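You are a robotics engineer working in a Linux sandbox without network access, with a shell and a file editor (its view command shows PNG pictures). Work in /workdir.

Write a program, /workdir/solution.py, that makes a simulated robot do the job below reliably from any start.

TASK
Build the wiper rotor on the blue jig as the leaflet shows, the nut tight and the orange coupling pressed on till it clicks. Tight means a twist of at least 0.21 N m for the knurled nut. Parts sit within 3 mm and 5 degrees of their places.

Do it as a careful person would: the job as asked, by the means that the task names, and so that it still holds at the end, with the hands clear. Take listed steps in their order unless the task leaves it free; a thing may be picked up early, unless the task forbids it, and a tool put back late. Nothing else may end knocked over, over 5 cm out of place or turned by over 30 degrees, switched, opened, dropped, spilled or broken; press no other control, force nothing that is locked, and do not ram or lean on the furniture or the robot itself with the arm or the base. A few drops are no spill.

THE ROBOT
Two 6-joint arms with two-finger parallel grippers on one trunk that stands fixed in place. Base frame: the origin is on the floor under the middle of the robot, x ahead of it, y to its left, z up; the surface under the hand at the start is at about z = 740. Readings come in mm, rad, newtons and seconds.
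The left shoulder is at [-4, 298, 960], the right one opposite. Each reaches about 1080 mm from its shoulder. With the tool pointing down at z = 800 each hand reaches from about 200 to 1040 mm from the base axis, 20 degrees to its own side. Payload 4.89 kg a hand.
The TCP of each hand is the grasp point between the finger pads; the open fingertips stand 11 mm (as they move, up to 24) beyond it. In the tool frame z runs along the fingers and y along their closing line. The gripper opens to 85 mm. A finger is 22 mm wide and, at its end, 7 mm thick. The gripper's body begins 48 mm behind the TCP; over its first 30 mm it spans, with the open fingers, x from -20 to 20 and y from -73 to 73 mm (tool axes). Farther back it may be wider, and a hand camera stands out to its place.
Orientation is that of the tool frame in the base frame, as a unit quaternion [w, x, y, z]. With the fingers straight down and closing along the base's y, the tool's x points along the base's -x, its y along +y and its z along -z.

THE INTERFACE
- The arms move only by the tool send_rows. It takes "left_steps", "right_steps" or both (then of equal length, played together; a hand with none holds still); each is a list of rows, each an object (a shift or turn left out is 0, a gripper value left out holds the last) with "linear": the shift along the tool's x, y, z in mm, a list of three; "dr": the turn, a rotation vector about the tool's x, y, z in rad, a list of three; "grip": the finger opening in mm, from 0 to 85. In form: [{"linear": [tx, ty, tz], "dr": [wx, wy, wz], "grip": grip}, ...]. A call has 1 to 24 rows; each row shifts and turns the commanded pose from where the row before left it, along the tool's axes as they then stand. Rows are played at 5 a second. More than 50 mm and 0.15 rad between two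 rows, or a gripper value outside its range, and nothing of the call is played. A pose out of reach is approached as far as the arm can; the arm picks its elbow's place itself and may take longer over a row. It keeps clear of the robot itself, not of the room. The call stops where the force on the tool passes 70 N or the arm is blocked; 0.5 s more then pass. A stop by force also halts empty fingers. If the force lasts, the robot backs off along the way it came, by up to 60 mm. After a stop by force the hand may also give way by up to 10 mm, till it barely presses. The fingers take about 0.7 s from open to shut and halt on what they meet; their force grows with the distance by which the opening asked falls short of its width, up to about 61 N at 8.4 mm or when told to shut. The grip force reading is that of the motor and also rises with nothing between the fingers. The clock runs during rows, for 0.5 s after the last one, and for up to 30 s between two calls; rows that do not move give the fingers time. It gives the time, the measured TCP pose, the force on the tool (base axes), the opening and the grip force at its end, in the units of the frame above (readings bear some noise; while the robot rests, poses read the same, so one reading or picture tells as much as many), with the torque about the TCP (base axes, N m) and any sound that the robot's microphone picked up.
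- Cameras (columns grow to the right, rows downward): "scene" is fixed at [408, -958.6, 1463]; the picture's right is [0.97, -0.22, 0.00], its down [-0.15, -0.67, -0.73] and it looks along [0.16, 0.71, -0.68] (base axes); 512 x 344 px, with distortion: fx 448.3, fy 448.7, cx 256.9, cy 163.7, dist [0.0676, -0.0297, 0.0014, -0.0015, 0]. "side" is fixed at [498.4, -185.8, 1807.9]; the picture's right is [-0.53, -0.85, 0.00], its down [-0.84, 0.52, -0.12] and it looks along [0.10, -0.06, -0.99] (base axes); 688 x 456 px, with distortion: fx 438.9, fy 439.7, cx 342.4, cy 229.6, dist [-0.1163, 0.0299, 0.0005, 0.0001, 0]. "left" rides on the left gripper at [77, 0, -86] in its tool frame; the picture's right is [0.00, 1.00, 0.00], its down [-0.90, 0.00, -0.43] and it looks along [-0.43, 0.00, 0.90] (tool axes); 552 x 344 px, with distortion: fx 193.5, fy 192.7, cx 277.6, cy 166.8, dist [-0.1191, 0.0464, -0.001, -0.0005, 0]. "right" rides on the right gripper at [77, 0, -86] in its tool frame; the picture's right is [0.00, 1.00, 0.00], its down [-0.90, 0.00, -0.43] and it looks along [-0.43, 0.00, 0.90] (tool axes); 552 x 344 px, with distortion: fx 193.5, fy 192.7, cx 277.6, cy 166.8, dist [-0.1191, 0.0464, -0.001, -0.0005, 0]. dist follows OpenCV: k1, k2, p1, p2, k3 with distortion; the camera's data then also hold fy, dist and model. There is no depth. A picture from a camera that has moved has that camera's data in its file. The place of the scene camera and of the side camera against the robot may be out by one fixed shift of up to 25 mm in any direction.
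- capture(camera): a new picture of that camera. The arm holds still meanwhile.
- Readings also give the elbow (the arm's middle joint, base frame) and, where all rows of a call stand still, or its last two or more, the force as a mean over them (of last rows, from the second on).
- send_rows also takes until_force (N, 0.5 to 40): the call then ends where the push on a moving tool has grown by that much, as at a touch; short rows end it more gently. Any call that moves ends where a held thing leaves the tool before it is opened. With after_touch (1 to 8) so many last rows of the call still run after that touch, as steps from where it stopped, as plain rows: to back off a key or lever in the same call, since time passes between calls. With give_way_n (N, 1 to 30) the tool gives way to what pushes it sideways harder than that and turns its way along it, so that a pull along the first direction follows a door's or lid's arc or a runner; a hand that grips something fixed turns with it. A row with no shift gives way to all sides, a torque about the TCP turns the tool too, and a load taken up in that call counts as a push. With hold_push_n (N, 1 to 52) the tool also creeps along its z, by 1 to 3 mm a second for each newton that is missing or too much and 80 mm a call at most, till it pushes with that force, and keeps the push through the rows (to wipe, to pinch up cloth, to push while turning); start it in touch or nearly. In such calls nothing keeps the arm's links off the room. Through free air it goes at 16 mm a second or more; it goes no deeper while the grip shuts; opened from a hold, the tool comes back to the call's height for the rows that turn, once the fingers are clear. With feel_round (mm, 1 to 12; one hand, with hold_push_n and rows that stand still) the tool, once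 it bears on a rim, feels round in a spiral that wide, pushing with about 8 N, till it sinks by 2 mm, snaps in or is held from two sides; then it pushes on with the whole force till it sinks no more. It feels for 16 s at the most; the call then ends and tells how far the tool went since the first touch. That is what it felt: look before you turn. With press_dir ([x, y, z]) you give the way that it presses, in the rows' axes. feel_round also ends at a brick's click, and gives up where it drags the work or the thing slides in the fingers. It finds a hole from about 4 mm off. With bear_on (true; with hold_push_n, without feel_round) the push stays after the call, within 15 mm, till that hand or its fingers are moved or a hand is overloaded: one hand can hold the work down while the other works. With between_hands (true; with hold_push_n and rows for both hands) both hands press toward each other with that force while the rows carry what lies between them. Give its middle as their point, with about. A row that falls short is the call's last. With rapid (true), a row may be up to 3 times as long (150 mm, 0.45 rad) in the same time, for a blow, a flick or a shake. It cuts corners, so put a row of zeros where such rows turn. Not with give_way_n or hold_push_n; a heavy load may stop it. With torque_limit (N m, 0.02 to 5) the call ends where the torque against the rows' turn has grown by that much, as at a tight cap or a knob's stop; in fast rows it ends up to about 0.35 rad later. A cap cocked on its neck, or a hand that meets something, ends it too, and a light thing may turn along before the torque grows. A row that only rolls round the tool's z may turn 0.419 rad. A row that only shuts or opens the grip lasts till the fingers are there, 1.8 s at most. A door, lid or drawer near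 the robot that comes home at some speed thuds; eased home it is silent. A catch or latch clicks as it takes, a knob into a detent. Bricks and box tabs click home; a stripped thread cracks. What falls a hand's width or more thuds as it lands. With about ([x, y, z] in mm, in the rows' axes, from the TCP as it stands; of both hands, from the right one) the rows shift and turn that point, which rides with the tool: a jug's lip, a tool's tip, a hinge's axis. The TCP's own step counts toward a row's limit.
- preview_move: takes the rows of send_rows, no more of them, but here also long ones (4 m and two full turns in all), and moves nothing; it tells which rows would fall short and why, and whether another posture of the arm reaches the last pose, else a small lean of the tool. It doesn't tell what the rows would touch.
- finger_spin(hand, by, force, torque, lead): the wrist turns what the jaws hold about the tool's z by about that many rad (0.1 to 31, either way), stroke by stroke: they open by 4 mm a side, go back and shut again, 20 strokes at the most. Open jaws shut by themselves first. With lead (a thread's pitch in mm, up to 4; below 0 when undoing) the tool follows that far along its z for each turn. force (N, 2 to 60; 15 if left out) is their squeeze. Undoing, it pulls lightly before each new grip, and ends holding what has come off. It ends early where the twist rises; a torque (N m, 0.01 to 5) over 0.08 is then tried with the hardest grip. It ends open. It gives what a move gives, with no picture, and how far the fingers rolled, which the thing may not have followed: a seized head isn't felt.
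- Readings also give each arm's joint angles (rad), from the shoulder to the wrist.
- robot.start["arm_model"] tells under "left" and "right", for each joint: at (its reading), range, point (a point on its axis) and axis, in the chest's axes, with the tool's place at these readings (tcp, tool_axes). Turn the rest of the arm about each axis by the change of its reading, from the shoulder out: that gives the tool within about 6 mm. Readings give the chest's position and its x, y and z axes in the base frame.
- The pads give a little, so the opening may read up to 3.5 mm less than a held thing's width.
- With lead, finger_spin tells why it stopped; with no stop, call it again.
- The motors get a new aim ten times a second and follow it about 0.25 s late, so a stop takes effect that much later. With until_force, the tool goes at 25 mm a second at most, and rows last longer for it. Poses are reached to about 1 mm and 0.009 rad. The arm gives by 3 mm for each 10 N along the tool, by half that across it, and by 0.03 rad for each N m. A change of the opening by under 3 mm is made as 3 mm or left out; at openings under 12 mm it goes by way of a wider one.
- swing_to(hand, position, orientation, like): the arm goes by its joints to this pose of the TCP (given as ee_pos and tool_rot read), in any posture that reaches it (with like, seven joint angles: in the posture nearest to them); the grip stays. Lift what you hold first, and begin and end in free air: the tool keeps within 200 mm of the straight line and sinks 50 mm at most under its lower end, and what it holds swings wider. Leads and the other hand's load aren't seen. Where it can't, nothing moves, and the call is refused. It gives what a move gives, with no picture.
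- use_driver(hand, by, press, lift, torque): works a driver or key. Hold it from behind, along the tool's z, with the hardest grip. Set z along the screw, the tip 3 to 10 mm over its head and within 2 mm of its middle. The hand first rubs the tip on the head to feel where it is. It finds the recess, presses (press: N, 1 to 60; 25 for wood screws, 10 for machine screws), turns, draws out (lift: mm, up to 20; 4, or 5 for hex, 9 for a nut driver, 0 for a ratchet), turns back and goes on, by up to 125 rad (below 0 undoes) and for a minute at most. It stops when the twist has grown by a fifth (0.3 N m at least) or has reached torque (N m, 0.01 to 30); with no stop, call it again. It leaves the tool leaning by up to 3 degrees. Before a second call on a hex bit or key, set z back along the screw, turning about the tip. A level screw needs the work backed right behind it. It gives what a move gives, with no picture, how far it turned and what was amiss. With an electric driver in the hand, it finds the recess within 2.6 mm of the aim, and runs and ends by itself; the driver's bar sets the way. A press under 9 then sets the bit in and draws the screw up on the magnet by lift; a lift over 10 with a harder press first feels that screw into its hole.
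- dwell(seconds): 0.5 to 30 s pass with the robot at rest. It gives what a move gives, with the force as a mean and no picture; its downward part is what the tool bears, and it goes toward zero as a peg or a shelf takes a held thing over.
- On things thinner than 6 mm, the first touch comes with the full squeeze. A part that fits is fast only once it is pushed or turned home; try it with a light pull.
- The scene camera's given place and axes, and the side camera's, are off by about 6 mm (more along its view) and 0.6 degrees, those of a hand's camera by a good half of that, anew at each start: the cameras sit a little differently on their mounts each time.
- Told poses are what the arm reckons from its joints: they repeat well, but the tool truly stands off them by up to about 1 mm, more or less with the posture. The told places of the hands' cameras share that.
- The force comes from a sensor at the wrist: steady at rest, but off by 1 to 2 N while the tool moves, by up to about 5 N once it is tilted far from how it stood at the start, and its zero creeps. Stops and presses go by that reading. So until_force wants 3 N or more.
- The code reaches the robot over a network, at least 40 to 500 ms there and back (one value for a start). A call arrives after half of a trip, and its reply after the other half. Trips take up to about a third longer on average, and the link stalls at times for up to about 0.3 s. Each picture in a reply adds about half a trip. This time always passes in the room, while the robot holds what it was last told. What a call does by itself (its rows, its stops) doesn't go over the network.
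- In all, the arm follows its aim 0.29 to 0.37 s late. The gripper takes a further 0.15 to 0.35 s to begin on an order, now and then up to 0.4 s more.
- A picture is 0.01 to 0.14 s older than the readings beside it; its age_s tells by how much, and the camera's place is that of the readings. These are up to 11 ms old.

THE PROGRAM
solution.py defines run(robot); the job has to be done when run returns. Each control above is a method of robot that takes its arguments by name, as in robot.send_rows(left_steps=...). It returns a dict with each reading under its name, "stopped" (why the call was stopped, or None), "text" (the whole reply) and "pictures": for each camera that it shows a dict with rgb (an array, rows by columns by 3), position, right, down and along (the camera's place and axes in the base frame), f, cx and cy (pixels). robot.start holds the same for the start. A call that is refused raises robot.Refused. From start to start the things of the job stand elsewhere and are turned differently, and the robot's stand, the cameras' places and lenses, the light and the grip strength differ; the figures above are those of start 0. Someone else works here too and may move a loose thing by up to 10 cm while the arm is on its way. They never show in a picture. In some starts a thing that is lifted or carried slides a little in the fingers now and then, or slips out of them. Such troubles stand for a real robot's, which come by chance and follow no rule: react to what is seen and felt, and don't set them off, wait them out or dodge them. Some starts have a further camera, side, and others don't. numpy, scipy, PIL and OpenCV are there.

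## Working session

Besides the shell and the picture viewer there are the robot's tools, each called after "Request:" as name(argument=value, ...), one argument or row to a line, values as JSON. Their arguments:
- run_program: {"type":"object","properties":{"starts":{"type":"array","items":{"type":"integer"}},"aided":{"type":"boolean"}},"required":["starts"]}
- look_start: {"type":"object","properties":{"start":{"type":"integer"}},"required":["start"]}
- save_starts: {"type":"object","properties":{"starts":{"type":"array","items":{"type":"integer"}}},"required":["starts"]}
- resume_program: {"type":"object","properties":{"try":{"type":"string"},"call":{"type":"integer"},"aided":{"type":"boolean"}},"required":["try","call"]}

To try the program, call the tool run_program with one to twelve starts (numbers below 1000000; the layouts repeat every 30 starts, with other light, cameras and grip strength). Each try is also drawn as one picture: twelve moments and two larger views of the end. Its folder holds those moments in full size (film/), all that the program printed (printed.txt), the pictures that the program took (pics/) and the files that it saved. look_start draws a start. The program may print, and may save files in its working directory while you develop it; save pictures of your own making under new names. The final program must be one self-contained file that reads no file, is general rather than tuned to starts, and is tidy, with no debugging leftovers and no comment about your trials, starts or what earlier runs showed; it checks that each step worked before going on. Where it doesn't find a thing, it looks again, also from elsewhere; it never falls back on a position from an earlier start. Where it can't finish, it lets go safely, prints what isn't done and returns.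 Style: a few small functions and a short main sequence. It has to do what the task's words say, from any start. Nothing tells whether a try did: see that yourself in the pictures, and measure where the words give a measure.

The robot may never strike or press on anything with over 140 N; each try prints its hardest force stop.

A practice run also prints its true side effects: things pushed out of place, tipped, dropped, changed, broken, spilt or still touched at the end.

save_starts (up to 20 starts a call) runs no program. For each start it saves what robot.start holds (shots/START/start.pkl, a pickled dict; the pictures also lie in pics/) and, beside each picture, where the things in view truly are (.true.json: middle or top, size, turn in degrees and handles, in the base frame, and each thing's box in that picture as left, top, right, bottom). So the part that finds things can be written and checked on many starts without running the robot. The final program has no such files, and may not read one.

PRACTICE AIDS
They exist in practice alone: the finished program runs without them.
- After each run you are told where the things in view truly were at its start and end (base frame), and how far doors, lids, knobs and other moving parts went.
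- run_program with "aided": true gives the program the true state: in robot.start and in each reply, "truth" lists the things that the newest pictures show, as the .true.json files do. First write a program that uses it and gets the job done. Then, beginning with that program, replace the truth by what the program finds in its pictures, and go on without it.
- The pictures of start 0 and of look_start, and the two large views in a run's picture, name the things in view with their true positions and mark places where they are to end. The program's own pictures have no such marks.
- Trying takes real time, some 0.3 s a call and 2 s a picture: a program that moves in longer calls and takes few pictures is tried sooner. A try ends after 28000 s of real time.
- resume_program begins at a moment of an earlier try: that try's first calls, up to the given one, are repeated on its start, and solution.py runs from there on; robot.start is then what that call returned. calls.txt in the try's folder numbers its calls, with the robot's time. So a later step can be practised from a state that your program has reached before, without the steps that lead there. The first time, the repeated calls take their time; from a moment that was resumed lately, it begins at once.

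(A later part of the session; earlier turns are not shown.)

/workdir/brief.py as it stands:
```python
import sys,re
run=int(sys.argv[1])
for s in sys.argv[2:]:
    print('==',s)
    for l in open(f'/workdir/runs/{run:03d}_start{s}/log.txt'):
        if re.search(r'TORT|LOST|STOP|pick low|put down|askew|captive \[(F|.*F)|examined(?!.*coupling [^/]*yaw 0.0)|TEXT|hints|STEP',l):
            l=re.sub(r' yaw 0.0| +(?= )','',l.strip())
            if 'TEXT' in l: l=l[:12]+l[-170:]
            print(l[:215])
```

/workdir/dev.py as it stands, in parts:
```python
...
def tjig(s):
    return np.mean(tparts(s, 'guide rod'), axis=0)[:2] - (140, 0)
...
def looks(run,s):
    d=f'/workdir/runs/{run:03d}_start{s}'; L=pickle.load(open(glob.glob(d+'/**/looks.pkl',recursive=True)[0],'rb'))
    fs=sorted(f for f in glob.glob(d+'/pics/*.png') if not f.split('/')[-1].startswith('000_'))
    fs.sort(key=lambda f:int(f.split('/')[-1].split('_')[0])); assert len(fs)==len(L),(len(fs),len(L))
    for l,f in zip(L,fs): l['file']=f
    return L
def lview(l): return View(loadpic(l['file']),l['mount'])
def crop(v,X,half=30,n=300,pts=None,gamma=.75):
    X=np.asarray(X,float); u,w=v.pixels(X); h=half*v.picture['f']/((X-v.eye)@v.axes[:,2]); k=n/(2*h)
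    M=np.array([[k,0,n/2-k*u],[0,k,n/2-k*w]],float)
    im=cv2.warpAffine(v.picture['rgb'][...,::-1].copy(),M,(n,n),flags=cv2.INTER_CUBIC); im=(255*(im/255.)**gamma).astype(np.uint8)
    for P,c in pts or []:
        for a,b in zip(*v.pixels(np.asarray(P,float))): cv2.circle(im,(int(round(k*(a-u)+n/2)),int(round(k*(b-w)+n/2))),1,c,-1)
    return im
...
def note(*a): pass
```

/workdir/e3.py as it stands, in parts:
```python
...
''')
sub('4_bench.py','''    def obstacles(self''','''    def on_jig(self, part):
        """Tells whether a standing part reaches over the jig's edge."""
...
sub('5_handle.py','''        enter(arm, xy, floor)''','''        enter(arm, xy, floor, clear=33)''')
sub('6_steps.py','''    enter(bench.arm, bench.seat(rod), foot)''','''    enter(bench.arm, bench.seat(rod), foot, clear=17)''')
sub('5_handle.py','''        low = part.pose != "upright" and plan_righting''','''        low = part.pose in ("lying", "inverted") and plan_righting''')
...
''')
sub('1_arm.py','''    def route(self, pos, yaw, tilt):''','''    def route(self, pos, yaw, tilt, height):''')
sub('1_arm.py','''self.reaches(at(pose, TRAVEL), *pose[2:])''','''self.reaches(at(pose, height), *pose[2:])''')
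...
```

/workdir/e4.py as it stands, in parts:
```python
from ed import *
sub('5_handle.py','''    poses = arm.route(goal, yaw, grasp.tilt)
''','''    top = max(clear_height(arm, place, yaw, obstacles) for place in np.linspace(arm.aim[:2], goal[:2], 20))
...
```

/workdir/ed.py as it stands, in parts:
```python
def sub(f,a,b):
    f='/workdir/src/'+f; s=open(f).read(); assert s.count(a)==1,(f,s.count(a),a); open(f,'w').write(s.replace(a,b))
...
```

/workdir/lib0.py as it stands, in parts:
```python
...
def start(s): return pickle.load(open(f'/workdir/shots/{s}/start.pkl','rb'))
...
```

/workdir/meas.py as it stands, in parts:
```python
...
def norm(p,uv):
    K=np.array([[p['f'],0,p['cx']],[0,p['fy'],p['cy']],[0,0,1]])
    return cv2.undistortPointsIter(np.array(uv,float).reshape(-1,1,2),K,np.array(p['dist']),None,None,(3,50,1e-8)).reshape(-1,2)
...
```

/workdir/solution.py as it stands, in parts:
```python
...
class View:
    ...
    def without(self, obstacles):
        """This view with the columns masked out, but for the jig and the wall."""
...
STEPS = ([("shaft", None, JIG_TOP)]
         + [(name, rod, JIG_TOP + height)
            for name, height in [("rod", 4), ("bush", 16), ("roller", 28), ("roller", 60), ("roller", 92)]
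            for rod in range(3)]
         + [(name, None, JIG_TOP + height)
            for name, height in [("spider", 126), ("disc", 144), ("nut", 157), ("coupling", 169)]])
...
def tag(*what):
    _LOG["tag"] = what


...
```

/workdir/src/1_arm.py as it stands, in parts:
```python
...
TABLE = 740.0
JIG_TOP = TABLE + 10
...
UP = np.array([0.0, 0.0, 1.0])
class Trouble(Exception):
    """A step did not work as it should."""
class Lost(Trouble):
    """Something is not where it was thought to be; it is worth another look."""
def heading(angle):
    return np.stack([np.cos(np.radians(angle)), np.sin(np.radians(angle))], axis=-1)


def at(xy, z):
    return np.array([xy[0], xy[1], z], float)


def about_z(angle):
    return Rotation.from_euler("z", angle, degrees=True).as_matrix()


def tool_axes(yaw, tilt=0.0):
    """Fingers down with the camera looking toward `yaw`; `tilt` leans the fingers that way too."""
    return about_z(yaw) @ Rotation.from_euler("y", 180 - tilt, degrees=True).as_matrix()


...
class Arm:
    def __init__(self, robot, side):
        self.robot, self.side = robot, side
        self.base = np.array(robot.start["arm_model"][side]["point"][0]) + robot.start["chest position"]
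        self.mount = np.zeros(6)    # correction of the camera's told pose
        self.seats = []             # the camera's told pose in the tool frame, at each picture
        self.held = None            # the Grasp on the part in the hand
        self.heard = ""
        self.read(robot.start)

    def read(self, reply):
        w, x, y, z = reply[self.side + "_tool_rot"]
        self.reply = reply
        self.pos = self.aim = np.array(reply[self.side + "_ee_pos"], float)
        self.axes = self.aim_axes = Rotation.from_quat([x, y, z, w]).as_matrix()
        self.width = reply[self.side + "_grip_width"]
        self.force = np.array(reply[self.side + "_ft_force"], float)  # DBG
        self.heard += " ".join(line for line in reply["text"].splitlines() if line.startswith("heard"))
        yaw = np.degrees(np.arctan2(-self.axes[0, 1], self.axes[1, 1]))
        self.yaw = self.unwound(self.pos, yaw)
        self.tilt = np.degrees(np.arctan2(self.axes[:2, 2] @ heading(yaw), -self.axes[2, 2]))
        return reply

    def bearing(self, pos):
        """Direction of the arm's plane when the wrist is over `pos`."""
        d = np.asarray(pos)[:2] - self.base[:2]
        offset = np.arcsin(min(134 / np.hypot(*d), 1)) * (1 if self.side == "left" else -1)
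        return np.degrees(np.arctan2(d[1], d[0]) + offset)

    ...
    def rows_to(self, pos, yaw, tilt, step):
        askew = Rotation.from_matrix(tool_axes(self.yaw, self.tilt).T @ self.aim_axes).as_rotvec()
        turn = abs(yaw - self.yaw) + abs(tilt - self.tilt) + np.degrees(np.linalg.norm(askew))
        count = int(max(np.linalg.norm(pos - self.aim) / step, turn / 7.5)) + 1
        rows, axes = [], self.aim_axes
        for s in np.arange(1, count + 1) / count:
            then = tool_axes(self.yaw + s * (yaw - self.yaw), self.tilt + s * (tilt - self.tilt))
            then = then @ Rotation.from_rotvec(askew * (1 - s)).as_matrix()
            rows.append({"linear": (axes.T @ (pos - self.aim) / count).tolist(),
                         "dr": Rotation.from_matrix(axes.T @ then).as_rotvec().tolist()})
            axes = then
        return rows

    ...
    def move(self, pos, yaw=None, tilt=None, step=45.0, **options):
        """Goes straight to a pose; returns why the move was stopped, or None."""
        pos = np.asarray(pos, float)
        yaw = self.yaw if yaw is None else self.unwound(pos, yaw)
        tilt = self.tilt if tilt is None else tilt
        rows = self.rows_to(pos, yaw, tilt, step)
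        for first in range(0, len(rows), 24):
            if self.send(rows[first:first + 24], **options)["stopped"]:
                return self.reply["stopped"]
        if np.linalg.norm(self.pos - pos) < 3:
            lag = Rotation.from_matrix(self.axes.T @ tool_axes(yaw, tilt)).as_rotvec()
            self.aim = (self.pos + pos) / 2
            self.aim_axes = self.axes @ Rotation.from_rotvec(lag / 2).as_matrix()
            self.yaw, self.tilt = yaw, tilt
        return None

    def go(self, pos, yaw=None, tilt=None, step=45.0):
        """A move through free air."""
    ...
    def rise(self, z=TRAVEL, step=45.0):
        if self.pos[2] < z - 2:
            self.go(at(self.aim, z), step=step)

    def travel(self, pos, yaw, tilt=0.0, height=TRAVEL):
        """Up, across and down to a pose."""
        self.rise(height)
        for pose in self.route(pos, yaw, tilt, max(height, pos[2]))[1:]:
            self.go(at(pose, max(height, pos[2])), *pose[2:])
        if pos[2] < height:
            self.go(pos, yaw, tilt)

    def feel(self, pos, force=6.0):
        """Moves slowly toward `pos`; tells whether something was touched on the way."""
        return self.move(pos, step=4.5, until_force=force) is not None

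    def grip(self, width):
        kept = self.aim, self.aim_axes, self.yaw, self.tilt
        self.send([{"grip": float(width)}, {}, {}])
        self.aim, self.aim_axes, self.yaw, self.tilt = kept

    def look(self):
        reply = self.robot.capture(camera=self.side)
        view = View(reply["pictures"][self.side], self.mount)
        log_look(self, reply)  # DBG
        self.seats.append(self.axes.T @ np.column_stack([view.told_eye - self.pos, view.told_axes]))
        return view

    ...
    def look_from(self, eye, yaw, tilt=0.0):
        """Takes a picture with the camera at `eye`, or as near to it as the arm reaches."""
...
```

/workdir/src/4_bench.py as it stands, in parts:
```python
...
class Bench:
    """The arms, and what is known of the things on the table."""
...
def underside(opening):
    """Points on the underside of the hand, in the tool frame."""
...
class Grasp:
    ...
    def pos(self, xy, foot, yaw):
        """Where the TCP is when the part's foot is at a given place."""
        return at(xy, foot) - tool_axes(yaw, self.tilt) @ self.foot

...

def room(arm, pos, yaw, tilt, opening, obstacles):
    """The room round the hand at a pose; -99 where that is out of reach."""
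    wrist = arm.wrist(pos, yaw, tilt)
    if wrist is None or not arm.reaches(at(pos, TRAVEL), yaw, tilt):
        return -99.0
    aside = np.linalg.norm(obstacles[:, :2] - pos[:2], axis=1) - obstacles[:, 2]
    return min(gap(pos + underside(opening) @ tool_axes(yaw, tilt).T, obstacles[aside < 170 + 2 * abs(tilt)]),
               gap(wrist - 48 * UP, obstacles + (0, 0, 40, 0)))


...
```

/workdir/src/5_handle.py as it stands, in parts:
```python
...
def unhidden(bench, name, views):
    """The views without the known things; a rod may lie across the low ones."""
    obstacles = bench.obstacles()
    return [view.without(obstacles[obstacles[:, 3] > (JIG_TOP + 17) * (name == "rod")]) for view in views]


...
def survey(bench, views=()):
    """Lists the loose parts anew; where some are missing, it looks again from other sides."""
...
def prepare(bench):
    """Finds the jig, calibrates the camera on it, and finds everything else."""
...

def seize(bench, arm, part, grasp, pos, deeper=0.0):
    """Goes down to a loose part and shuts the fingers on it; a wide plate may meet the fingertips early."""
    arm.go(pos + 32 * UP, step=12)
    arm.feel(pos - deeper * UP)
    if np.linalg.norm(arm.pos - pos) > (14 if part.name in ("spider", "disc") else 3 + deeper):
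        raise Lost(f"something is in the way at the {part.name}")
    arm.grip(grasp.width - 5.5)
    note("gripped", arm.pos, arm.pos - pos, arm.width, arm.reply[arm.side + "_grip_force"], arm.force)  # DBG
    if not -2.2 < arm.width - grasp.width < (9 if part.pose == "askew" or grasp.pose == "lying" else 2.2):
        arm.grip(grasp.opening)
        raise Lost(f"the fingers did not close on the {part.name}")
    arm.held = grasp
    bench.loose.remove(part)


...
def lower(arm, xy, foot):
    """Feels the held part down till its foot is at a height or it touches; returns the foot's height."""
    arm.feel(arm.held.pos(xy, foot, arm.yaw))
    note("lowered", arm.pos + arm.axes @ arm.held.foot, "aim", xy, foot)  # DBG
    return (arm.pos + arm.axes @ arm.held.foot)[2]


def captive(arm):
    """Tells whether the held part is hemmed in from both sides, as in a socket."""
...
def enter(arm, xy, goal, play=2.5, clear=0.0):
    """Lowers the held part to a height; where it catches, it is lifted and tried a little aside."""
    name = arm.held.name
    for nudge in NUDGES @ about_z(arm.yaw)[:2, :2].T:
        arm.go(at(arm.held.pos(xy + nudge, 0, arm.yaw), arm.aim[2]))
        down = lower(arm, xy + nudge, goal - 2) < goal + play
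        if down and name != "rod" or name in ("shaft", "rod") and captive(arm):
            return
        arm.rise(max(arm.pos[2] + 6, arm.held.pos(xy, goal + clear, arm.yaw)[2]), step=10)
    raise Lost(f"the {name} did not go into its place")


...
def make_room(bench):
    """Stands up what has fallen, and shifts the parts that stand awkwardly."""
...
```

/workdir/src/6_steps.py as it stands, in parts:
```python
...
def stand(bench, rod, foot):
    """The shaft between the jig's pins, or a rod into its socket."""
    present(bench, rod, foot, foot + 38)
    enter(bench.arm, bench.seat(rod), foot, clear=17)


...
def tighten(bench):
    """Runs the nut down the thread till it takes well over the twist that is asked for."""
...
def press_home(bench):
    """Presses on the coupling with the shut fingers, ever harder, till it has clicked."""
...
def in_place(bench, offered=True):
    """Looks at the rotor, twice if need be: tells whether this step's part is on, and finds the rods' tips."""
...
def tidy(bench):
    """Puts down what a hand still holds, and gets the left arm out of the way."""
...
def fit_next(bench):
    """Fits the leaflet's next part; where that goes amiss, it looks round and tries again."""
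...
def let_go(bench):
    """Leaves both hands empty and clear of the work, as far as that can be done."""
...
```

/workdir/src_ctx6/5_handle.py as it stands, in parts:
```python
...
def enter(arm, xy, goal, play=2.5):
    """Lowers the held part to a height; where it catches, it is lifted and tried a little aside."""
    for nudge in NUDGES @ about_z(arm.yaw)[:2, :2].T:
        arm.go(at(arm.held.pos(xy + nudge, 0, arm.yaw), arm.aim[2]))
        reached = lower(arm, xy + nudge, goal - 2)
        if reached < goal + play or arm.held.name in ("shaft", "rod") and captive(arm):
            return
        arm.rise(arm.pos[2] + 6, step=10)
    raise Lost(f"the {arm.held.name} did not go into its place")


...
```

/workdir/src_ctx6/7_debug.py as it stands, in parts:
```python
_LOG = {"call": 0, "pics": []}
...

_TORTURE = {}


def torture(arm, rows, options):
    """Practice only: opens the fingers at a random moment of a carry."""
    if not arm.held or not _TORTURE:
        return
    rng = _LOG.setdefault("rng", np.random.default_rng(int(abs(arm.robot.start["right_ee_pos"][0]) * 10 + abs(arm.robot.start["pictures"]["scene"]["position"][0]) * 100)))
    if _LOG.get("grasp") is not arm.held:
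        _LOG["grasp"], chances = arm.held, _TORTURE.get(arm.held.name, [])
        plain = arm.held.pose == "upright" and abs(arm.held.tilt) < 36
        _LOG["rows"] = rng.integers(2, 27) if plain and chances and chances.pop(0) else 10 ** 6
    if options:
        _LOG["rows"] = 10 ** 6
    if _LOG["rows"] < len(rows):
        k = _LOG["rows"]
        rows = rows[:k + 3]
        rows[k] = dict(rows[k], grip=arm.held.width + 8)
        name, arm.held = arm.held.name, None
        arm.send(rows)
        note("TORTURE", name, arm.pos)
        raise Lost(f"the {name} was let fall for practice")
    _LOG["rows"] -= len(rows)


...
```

```bash
cd /workdir && cat > e5.py <<'E'
from ed import *
sub('5_handle.py','''    """The views without the known things; a rod may lie across the low ones."""
    obstacles = bench.obstacles()
    return [view.without(obstacles[obstacles[:, 3] > (JIG_TOP + 17) * (name == "rod")]) for view in views]
''','''    """The views without the known things; a rod may lie across the low ones on the jig."""
    obstacles = bench.obstacles()
    low = (obstacles[:, 3] < JIG_TOP + 17) & (np.linalg.norm(obstacles[:, :2] - bench.jig.xy, axis=1) < 80)
    return [view.without(obstacles[~low] if name == "rod" else obstacles) for view in views]
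''')
sub('5_handle.py','''        down = lower(arm, xy + nudge, goal - 2) < goal + play
        if down and name != "rod" or name in ("shaft", "rod") and captive(arm):
''','''        reached = lower(arm, xy + nudge, goal - 2)
        if play and reached < goal + play or name in ("shaft", "rod") and captive(arm):
''')
sub('5_handle.py','''    """Lowers the held part to a height; where it catches, it is lifted and tried a little aside."""
''','''    """Lowers the held part to within `play` of a height, or a shaft or rod till it is hemmed in.

    Where it catches, it is lifted to `clear` over that height at least, and tried a little aside."""
''')
sub('6_steps.py','''foot, clear=17)''','''foot, play=2.5 if rod is None else 0, clear=17)''')
# spin
sub('1_arm.py','''        self.heard = ""
''','''        self.spin = 0.0             # the hand's roll about its fingers
        self.heard = ""
''')
sub('1_arm.py','''        yaw = np.degrees(np.arctan2(-self.axes[0, 1], self.axes[1, 1]))
''','''        across = (self.axes @ about_z(-self.spin))[:, 1]
        yaw = np.degrees(np.arctan2(-across[0], across[1]))
''')
sub('1_arm.py','''def tool_axes(yaw, tilt=0.0):
    """Fingers down with the camera looking toward `yaw`; `tilt` leans the fingers that way too."""
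    return about_z(yaw) @ Rotation.from_euler("y", 180 - tilt, degrees=True).as_matrix()
''','''def tool_axes(yaw, tilt=0.0, spin=0.0):
    """Fingers down with the camera looking toward `yaw`; `tilt` leans the fingers that way too, `spin` rolls them."""
    return Rotation.from_euler("ZYZ", (yaw, 180 - tilt, spin), degrees=True).as_matrix()
''')
sub('1_arm.py','''tool_axes(self.yaw, self.tilt).T @ self.aim_axes''','''tool_axes(self.yaw, self.tilt, self.spin).T @ self.aim_axes''')
sub('1_arm.py','''self.tilt + s * (tilt - self.tilt))''','''self.tilt + s * (tilt - self.tilt), self.spin)''')
sub('1_arm.py','''self.axes.T @ tool_axes(yaw, tilt))''','''self.axes.T @ tool_axes(yaw, tilt, self.spin))''')
sub('1_arm.py','''    def travel(self''','''    def roll(self, spin):
        self.spin = spin
        self.go(self.aim)

    def travel(self''')
sub('4_bench.py','''def room(arm, pos, yaw, tilt, opening, obstacles):''','''def room(arm, pos, yaw, tilt, opening, obstacles, spin=0.0):''')
sub('4_bench.py','''underside(opening) @ tool_axes(yaw, tilt).T''','''underside(opening) @ tool_axes(yaw, tilt, spin).T''')
sub('5_handle.py','''def seize(bench''','''def turn_over(bench, arm, disc):
    """Pinches the rim of a disc that stands on its hub, rolls it over in the air and lays it down again."""
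    def rim_at(yaw, height, back=0.0):
        return at(disc.xy - (53 + back) * heading(yaw), TABLE + height)

    def free(yaw):
        return min(room(arm, rim_at(yaw, 29, back), yaw, 55, 20, bench.obstacles(but=disc), spin)
                   for back, spin in product((0, 22), (-90, 0, 90)))

    yaw = max(arm.bearing(disc.xy) + np.arange(-120, 121, 10), key=lambda yaw: min(free(yaw), 15))
    note("turn over", disc, yaw, free(yaw))  # DBG
    if free(yaw) < 0:
        raise Trouble("there is no room to turn the disc over")
    arm.travel(rim_at(yaw, 140, 22), yaw, 55)
    arm.grip(20)
    try:
        arm.roll(90)
        arm.go(rim_at(yaw, 50, 22))
        arm.feel(rim_at(yaw, 22, 22), force=4)
        height = arm.pos[2] + 1.5 - TABLE
        arm.go(rim_at(yaw, height, 22))
        arm.feel(rim_at(yaw, height))
        tag("flip"); arm.look()  # DBG
        arm.grip(0)
        note("pinched", arm.pos, arm.width, arm.force); arm.look()  # DBG
        arm.go(rim_at(yaw, 140), step=10)
        note("lifted", arm.pos, arm.width, arm.force); arm.look()  # DBG
        arm.roll(0)
        arm.roll(-90)
        note("rolled", arm.pos, arm.width, arm.force); arm.look()  # DBG
        arm.feel(rim_at(yaw, height + 2), force=4)
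        arm.grip(20)
        arm.feel(rim_at(yaw, height + 2))
        tag("flip"); arm.look()  # DBG
        arm.go(at(rim_at(yaw, 0, 22), arm.aim[2]), step=8)
    finally:
        arm.rise(TABLE + 140)
        arm.roll(0)


def seize(bench''')
sub('5_handle.py','''    arm.feel(pos - deeper * UP)
    if np.linalg''','''    touched = arm.feel(pos - deeper * UP)
    if np.linalg''')
sub('5_handle.py','''        arm.grip(grasp.opening)
        raise Lost(f"the fingers did not close on the {part.name}")
''','''        arm.grip(grasp.opening)
        if touched and part.name == "disc":
            turn_over(bench, arm, part)
        raise Lost(f"the fingers did not close on the {part.name}")
''')
E
python3 e5.py && cat > src/9_res.py <<'E'


def resume(robot, done):
    if "arm_model" not in robot.start:
        robot.start["arm_model"] = {"left": {"point": [[60.0, 420.0, 0.0]]}, "right": {"point": [[60.0, -420.0, 0.0]]}}
    bench = Bench(robot)
    bench.done = done
    try:
        bench.arm.rise()
        bench.arm.grip(85)
        prepare(bench)
        bench.done -= 1
        in_place(bench, False) if 3 < done < 17 else None
        bench.done += 1
        for _ in range(3):
            try:
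                make_room(bench)
                break
            except Lost as why:
                note("LOST", str(why)); tidy(bench); survey(bench)
        for name, _, _ in STEPS[done:_UNTIL]:
            fit_next(bench)
            if name == "nut":
                tighten(bench)
            if name == "coupling":
                press_home(bench)
            bench.done += 1
        print("done")
    except (Trouble, robot.Refused) as why:
        note("STOPPED", str(why))
        print("Stopped", why)
    let_go(bench)


def find_jig(arm):
    arm.look_from(at((540, -250), TABLE + 420), 0)
    return np.array(_JIG, float)


def run(robot):
    resume(robot, _DONE)
E
cat > res.sh <<'E'
#!/bin/sh
# res.sh START DONE UNTIL : builds the resume test
cd /workdir; ./build.sh src/9_res.py
python3 -c "
from dev import tjig
print('_JIG, _DONE, _UNTIL =', (tjig($1)+1).tolist(), ',$2,$3')" >> solution.py
E
chmod +x res.sh; ./res.sh 125 17 18; tail -2 solution.py; python3 -c "
from dev import *
print(np.allclose(tool_axes(30,20,40), about_z(30)@Rotation.from_euler('y',160,degrees=True).as_matrix()@about_z(40)))"
```

```text
    resume(robot, _DONE)
_JIG, _DONE, _UNTIL = [626.0, -199.0] ,17,18
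True
```

Request:
resume_program(
  try="runs/026_start125",
  call=776,
)

```text
start 125: the program ran to its end; ended at 1490 s after 153 calls; force stops 0; side effects: none; picture: runs/028_start125/film.png
truly, at the start (base frame, mm): rotor shaft middle [606.0, -55.0, 832.0], turned 73.0 degrees; guide rod middle [765.0, -155.0, 811.0], turned -90.0 degrees; thrust bush middle [424.0, -189.0, 746.0], turned -50.0 degrees; wiper roller middle [715.0, -86.0, 756.0], turned 159.0 degrees; wiper roller middle [632.0, -387.0, 756.0], turned 96.0 degrees; wiper roller middle [432.0, -387.0, 756.0], turned -95.0 degrees; guide rod middle [765.0, -200.0, 811.0], turned -90.0 degrees; thrust bush middle [680.0, -359.0, 746.0], turned -138.0 degrees; wiper roller middle [539.0, -398.0, 756.0], turned -157.0 degrees; wiper roller middle [713.0, -138.0, 756.0], turned -21.0 degrees; wiper roller middle [655.0, -519.0, 756.0], turned -45.0 degrees; guide rod middle [765.0, -245.0, 811.0], turned -90.0 degrees; thrust bush middle [417.0, -443.0, 746.0], turned -105.0 degrees; wiper roller middle [563.0, -603.0, 756.0], turned -5.0 degrees; wiper roller middle [500.0, -323.0, 756.0], turned 67.0 degrees; wiper roller middle [635.0, -469.0, 756.0], turned -109.0 degrees
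truly, at the end (base frame, mm): rotor shaft middle [620.0, -190.0, 842.0], turned 30.0 degrees; guide rod middle [602.0, -159.0, 821.0], turned -119.0 degrees; thrust bush middle [602.0, -159.0, 772.0], turned 21.0 degrees; wiper roller middle [602.0, -159.0, 794.0], turned -128.0 degrees; wiper roller middle [674.0, -201.0, 826.0], turned 125.0 degrees; wiper roller middle [601.0, -241.0, 826.0], turned -175.0 degrees; guide rod middle [674.0, -200.0, 821.0], turned -128.0 degrees; thrust bush middle [673.0, -200.0, 772.0], turned -128.0 degrees; wiper roller middle [602.0, -159.0, 826.0], turned -41.0 degrees; wiper roller middle [673.0, -200.0, 794.0], turned 143.0 degrees; wiper roller middle [602.0, -158.0, 858.0], turned -47.0 degrees; guide rod middle [601.0, -241.0, 821.0], turned -69.0 degrees; thrust bush middle [601.0, -241.0, 772.0], turned -162.0 degrees; wiper roller middle [601.0, -241.0, 858.0], turned 54.0 degrees; wiper roller middle [601.0, -241.0, 794.0], turned -25.0 degrees; wiper roller middle [673.0, -200.0, 858.0], turned -88.0 degrees
It seems that the fingers did not close on the disc; looking again.
done
```

```bash
cd /workdir && grep -v "found\|stem\|examined" runs/028_start125/log.txt | cut -c1-170; cat > t46.py <<'E'
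from t42 import *
L=looks(28,125); F=[l for l in L if l['tag'] and l['tag'][0]=='flip']
ims=[crop(lview(l),l['pos']+l['axes'][:,2]*40,half=80,n=280) for l in F[:5]]
cv2.imwrite('v/a.png',np.hstack(ims))
E
python3 t46.py
```

```text
#22 mount [0.99, 0.99, -5.97, -0.16, 0.22, 0.39] 0.49 [625.52, -199.37, -0.05]
#22 jig [ 625.5 -199.4] yaw -0.1 sc 0.00 rack [ 765.9 -199.4] yaw 0.1 sc 0.85 leaflet [ 825.9 -202.4] yaw 0.1 sc 0.89
#50 STEP 17 disc None 1316.1
#54 hover disc [735.51, -66.8] [0.49, -1.43] 0.4 yaw 15.0 tilt 0
#56     right [736.2, -66.9, 775.6] F [0.0, -0.3, 3.4] w 40.1 [] stopped in row 8 (right hand): TOUCH
#57 gripped [736.4, -67.0, 777.3] [0.89, -0.2, 9.3] 22.0 0.5 [0.3, -1.0, 4.1]
#58 turn over disc [735.5 -66.8] yaw 0.0 sc 0.74 -72.52 65.44
#63     TEXT time: 1346.6 | left_ee_pos: [420.0, 519.5, 1079.9] | left_tool_rot: [0.0, 0.0, 1.0, 0.0] | left_ft_force: [0.0, -0.2, 0.3] | left_ft_torque: [0.05, 0.03, -0.
#64     TEXT time: 1347.9 | left_ee_pos: [420.0, 519.5, 1079.9] | left_tool_rot: [0.0, 0.0, 1.0, 0.0] | left_ft_force: [0.1, -0.5, 0.4] | left_ft_torque: [0.09, 0.04, -0.
#66     right [713.3, 4.7, 768.3] F [2.8, 1.7, 4.7] w 19.9 [] stopped in row 7 (right hand): TOUCH
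#70 pinched [720.8, -16.0, 773.9] 5.1 [4.2, -0.2, 10.7]
#72 lifted [719.4, -16.4, 880.1] 2.1 [2.8, 1.7, 0.7]
#75 rolled [719.8, -16.6, 880.3] 2.1 [2.2, 1.9, 1.1]
#77     right [719.9, -16.5, 807.0] F [2.7, 1.8, 1.8] w 2.1 [] stopped in row 20 (right hand): TOUCH
#83 LOST the fingers did not close on the disc
#126 hover disc [777.11, -40.02] [0.1, -0.15] 0.57 yaw 15.0 tilt 0
#129 gripped [777.3, -39.9, 768.1] [0.19, 0.12, 0.1] 27.6 64.6 [0.8, -0.4, 2.2]
#129 present disc 7.5 12.0
#137     right [625.7, -199.5, 923.1] F [0.1, -0.6, 0.1] w 27.2 [] stopped in row 14 (right hand): TOUCH
#137 lowered [625.93, -199.54, 895.1] aim [625.52, -199.37] 892.0
#149 in place disc [0.26, 0.34] -0.05 0.45
```

View /workdir/v/a.png

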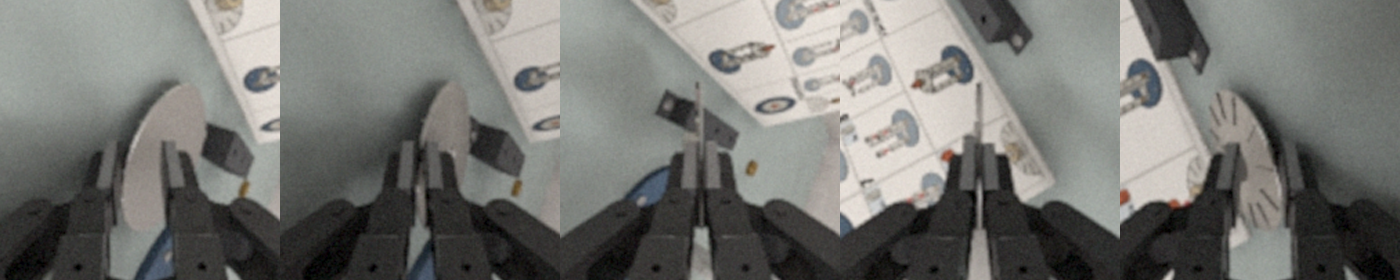

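```bash
cd /workdir && grep TEXT runs/028_start125/log.txt | sed 's/.*right_ee_pos/right_ee_pos/' | cut -c1-700; sed -n '835,845p' runs/028_start125/calls.txt | cut -c1-200
```

```text
right_ee_pos: [714.1, 2.2, 879.4] | right_tool_rot: [0.451, 0.798, 0.395, -0.063] | right_ft_force: [3.3, 1.9, 3.0] | right_ft_torque: [0.18, 0.4, -0.44] | right_grip_width: 19.9 | right_grip_force: 0.0 | right_joint angles: [0.641, 1.056, 0.0, 0.796, 1.442, 2.449, 3.054] | right_elbow: [351.8, -193.0, 1168.9] | right hand out of reach, approached as far as the arm can: row 8 (row 8: joint 6 at its end (1 is at the shoulder); short by 2.0 mm and 0.087 rad) | right joints allow a turn about the tool's z of: [0.0, -6.109] | chest position: [-0.2, -0.0, 960.1] | chest axes: [[1.0, 0.0, 0.0], [0.0, 1.0, 0.0], [0.0, 0.0, 1.0]]
right_ee_pos: [713.3, 0.1, 869.9] | right_tool_rot: [0.451, 0.801, 0.391, -0.052] | right_ft_force: [3.4, 1.6, 3.3] | right_ft_torque: [0.26, 0.4, -0.43] | right_grip_width: 19.9 | right_grip_force: 0.0 | right_joint angles: [0.641, 1.045, 0.0, 0.846, 1.506, 2.454, 3.056] | right_elbow: [351.0, -195.1, 1173.0] | right hand out of reach, approached as far as the arm can: row 1 (row 1: joint 6 at its end (1 is at the shoulder); short by 20.0 mm and 0.087 rad) | right joints allow a turn about the tool's z of: [0.0, -6.109] | chest position: [-0.2, -0.0, 960.1] | chest axes: [[1.0, 0.0, 0.0], [0.0, 1.0, 0.0], [0.0, 0.0, 1.0]]
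835 1335.5 s send_rows
836 1340.4 s send_rows
837 1342.2 s send_rows
838 1344.1 s send_rows
839 1346.6 s send_rows
840 1347.9 s send_rows
841 1349.6 s send_rows
842 1352.0 s send_rows
843 1353.1 s send_rows
844 1355.0 s send_rows
845 1355.3 s capture
```

```bash
cd /workdir && cat > e6.py <<'E'
from ed import *
sub('5_handle.py','''    yaw = max(arm.bearing(disc.xy) + np.arange(-120, 121, 10), key=lambda yaw: min(free(yaw), 15))
''','''    yaw = max(arm.bearing(disc.xy) + np.array(sorted(range(-80, 81, 10), key=abs)), key=lambda yaw: min(free(yaw), 15))
''')
sub('5_handle.py','''        tag("flip"); arm.look()  # DBG
        arm.grip(0)
        note("pinched", arm.pos, arm.width, arm.force); arm.look()  # DBG
        arm.go(rim_at(yaw, 140), step=10)
        note("lifted", arm.pos, arm.width, arm.force); arm.look()  # DBG
        arm.roll(0)
        arm.roll(-90)
        note("rolled", arm.pos, arm.width, arm.force); arm.look()  # DBG
''','''        arm.grip(0)
        arm.go(rim_at(yaw, 140), step=10)
        arm.roll(0)
        arm.roll(-90)
        note("rolled", arm.pos, arm.width, arm.force)  # DBG
''')
sub('5_handle.py','''        tag("flip"); arm.look()  # DBG
''','')
sub('7_debug.py','''        _LOG["rows"] = rng.integers(2, 27) if plain and chances and chances.pop(0) else 10 ** 6
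    if options:
''','''        _LOG["rows"] = rng.integers(2, _ROWS.get(arm.held.name, 27)) if plain and chances and chances.pop(0) else 10 ** 6
    if options:
''')
sub('7_debug.py','''_TORTURE = {}
''','''_TORTURE, _ROWS = {}, dict(shaft=13, rod=17)
''')
E
python3 e6.py && cat > src/9_torture.py <<'E'


_TORTURE.update(shaft=[1, 1, 1, 1])
_UNTIL = 1
_fit_next = fit_next


def fit_next(bench):
    if bench.done >= _UNTIL:
        raise Trouble("practice ends here")
    _fit_next(bench)
E
./build.sh src/9_torture.py
```

```text
(no output)
```

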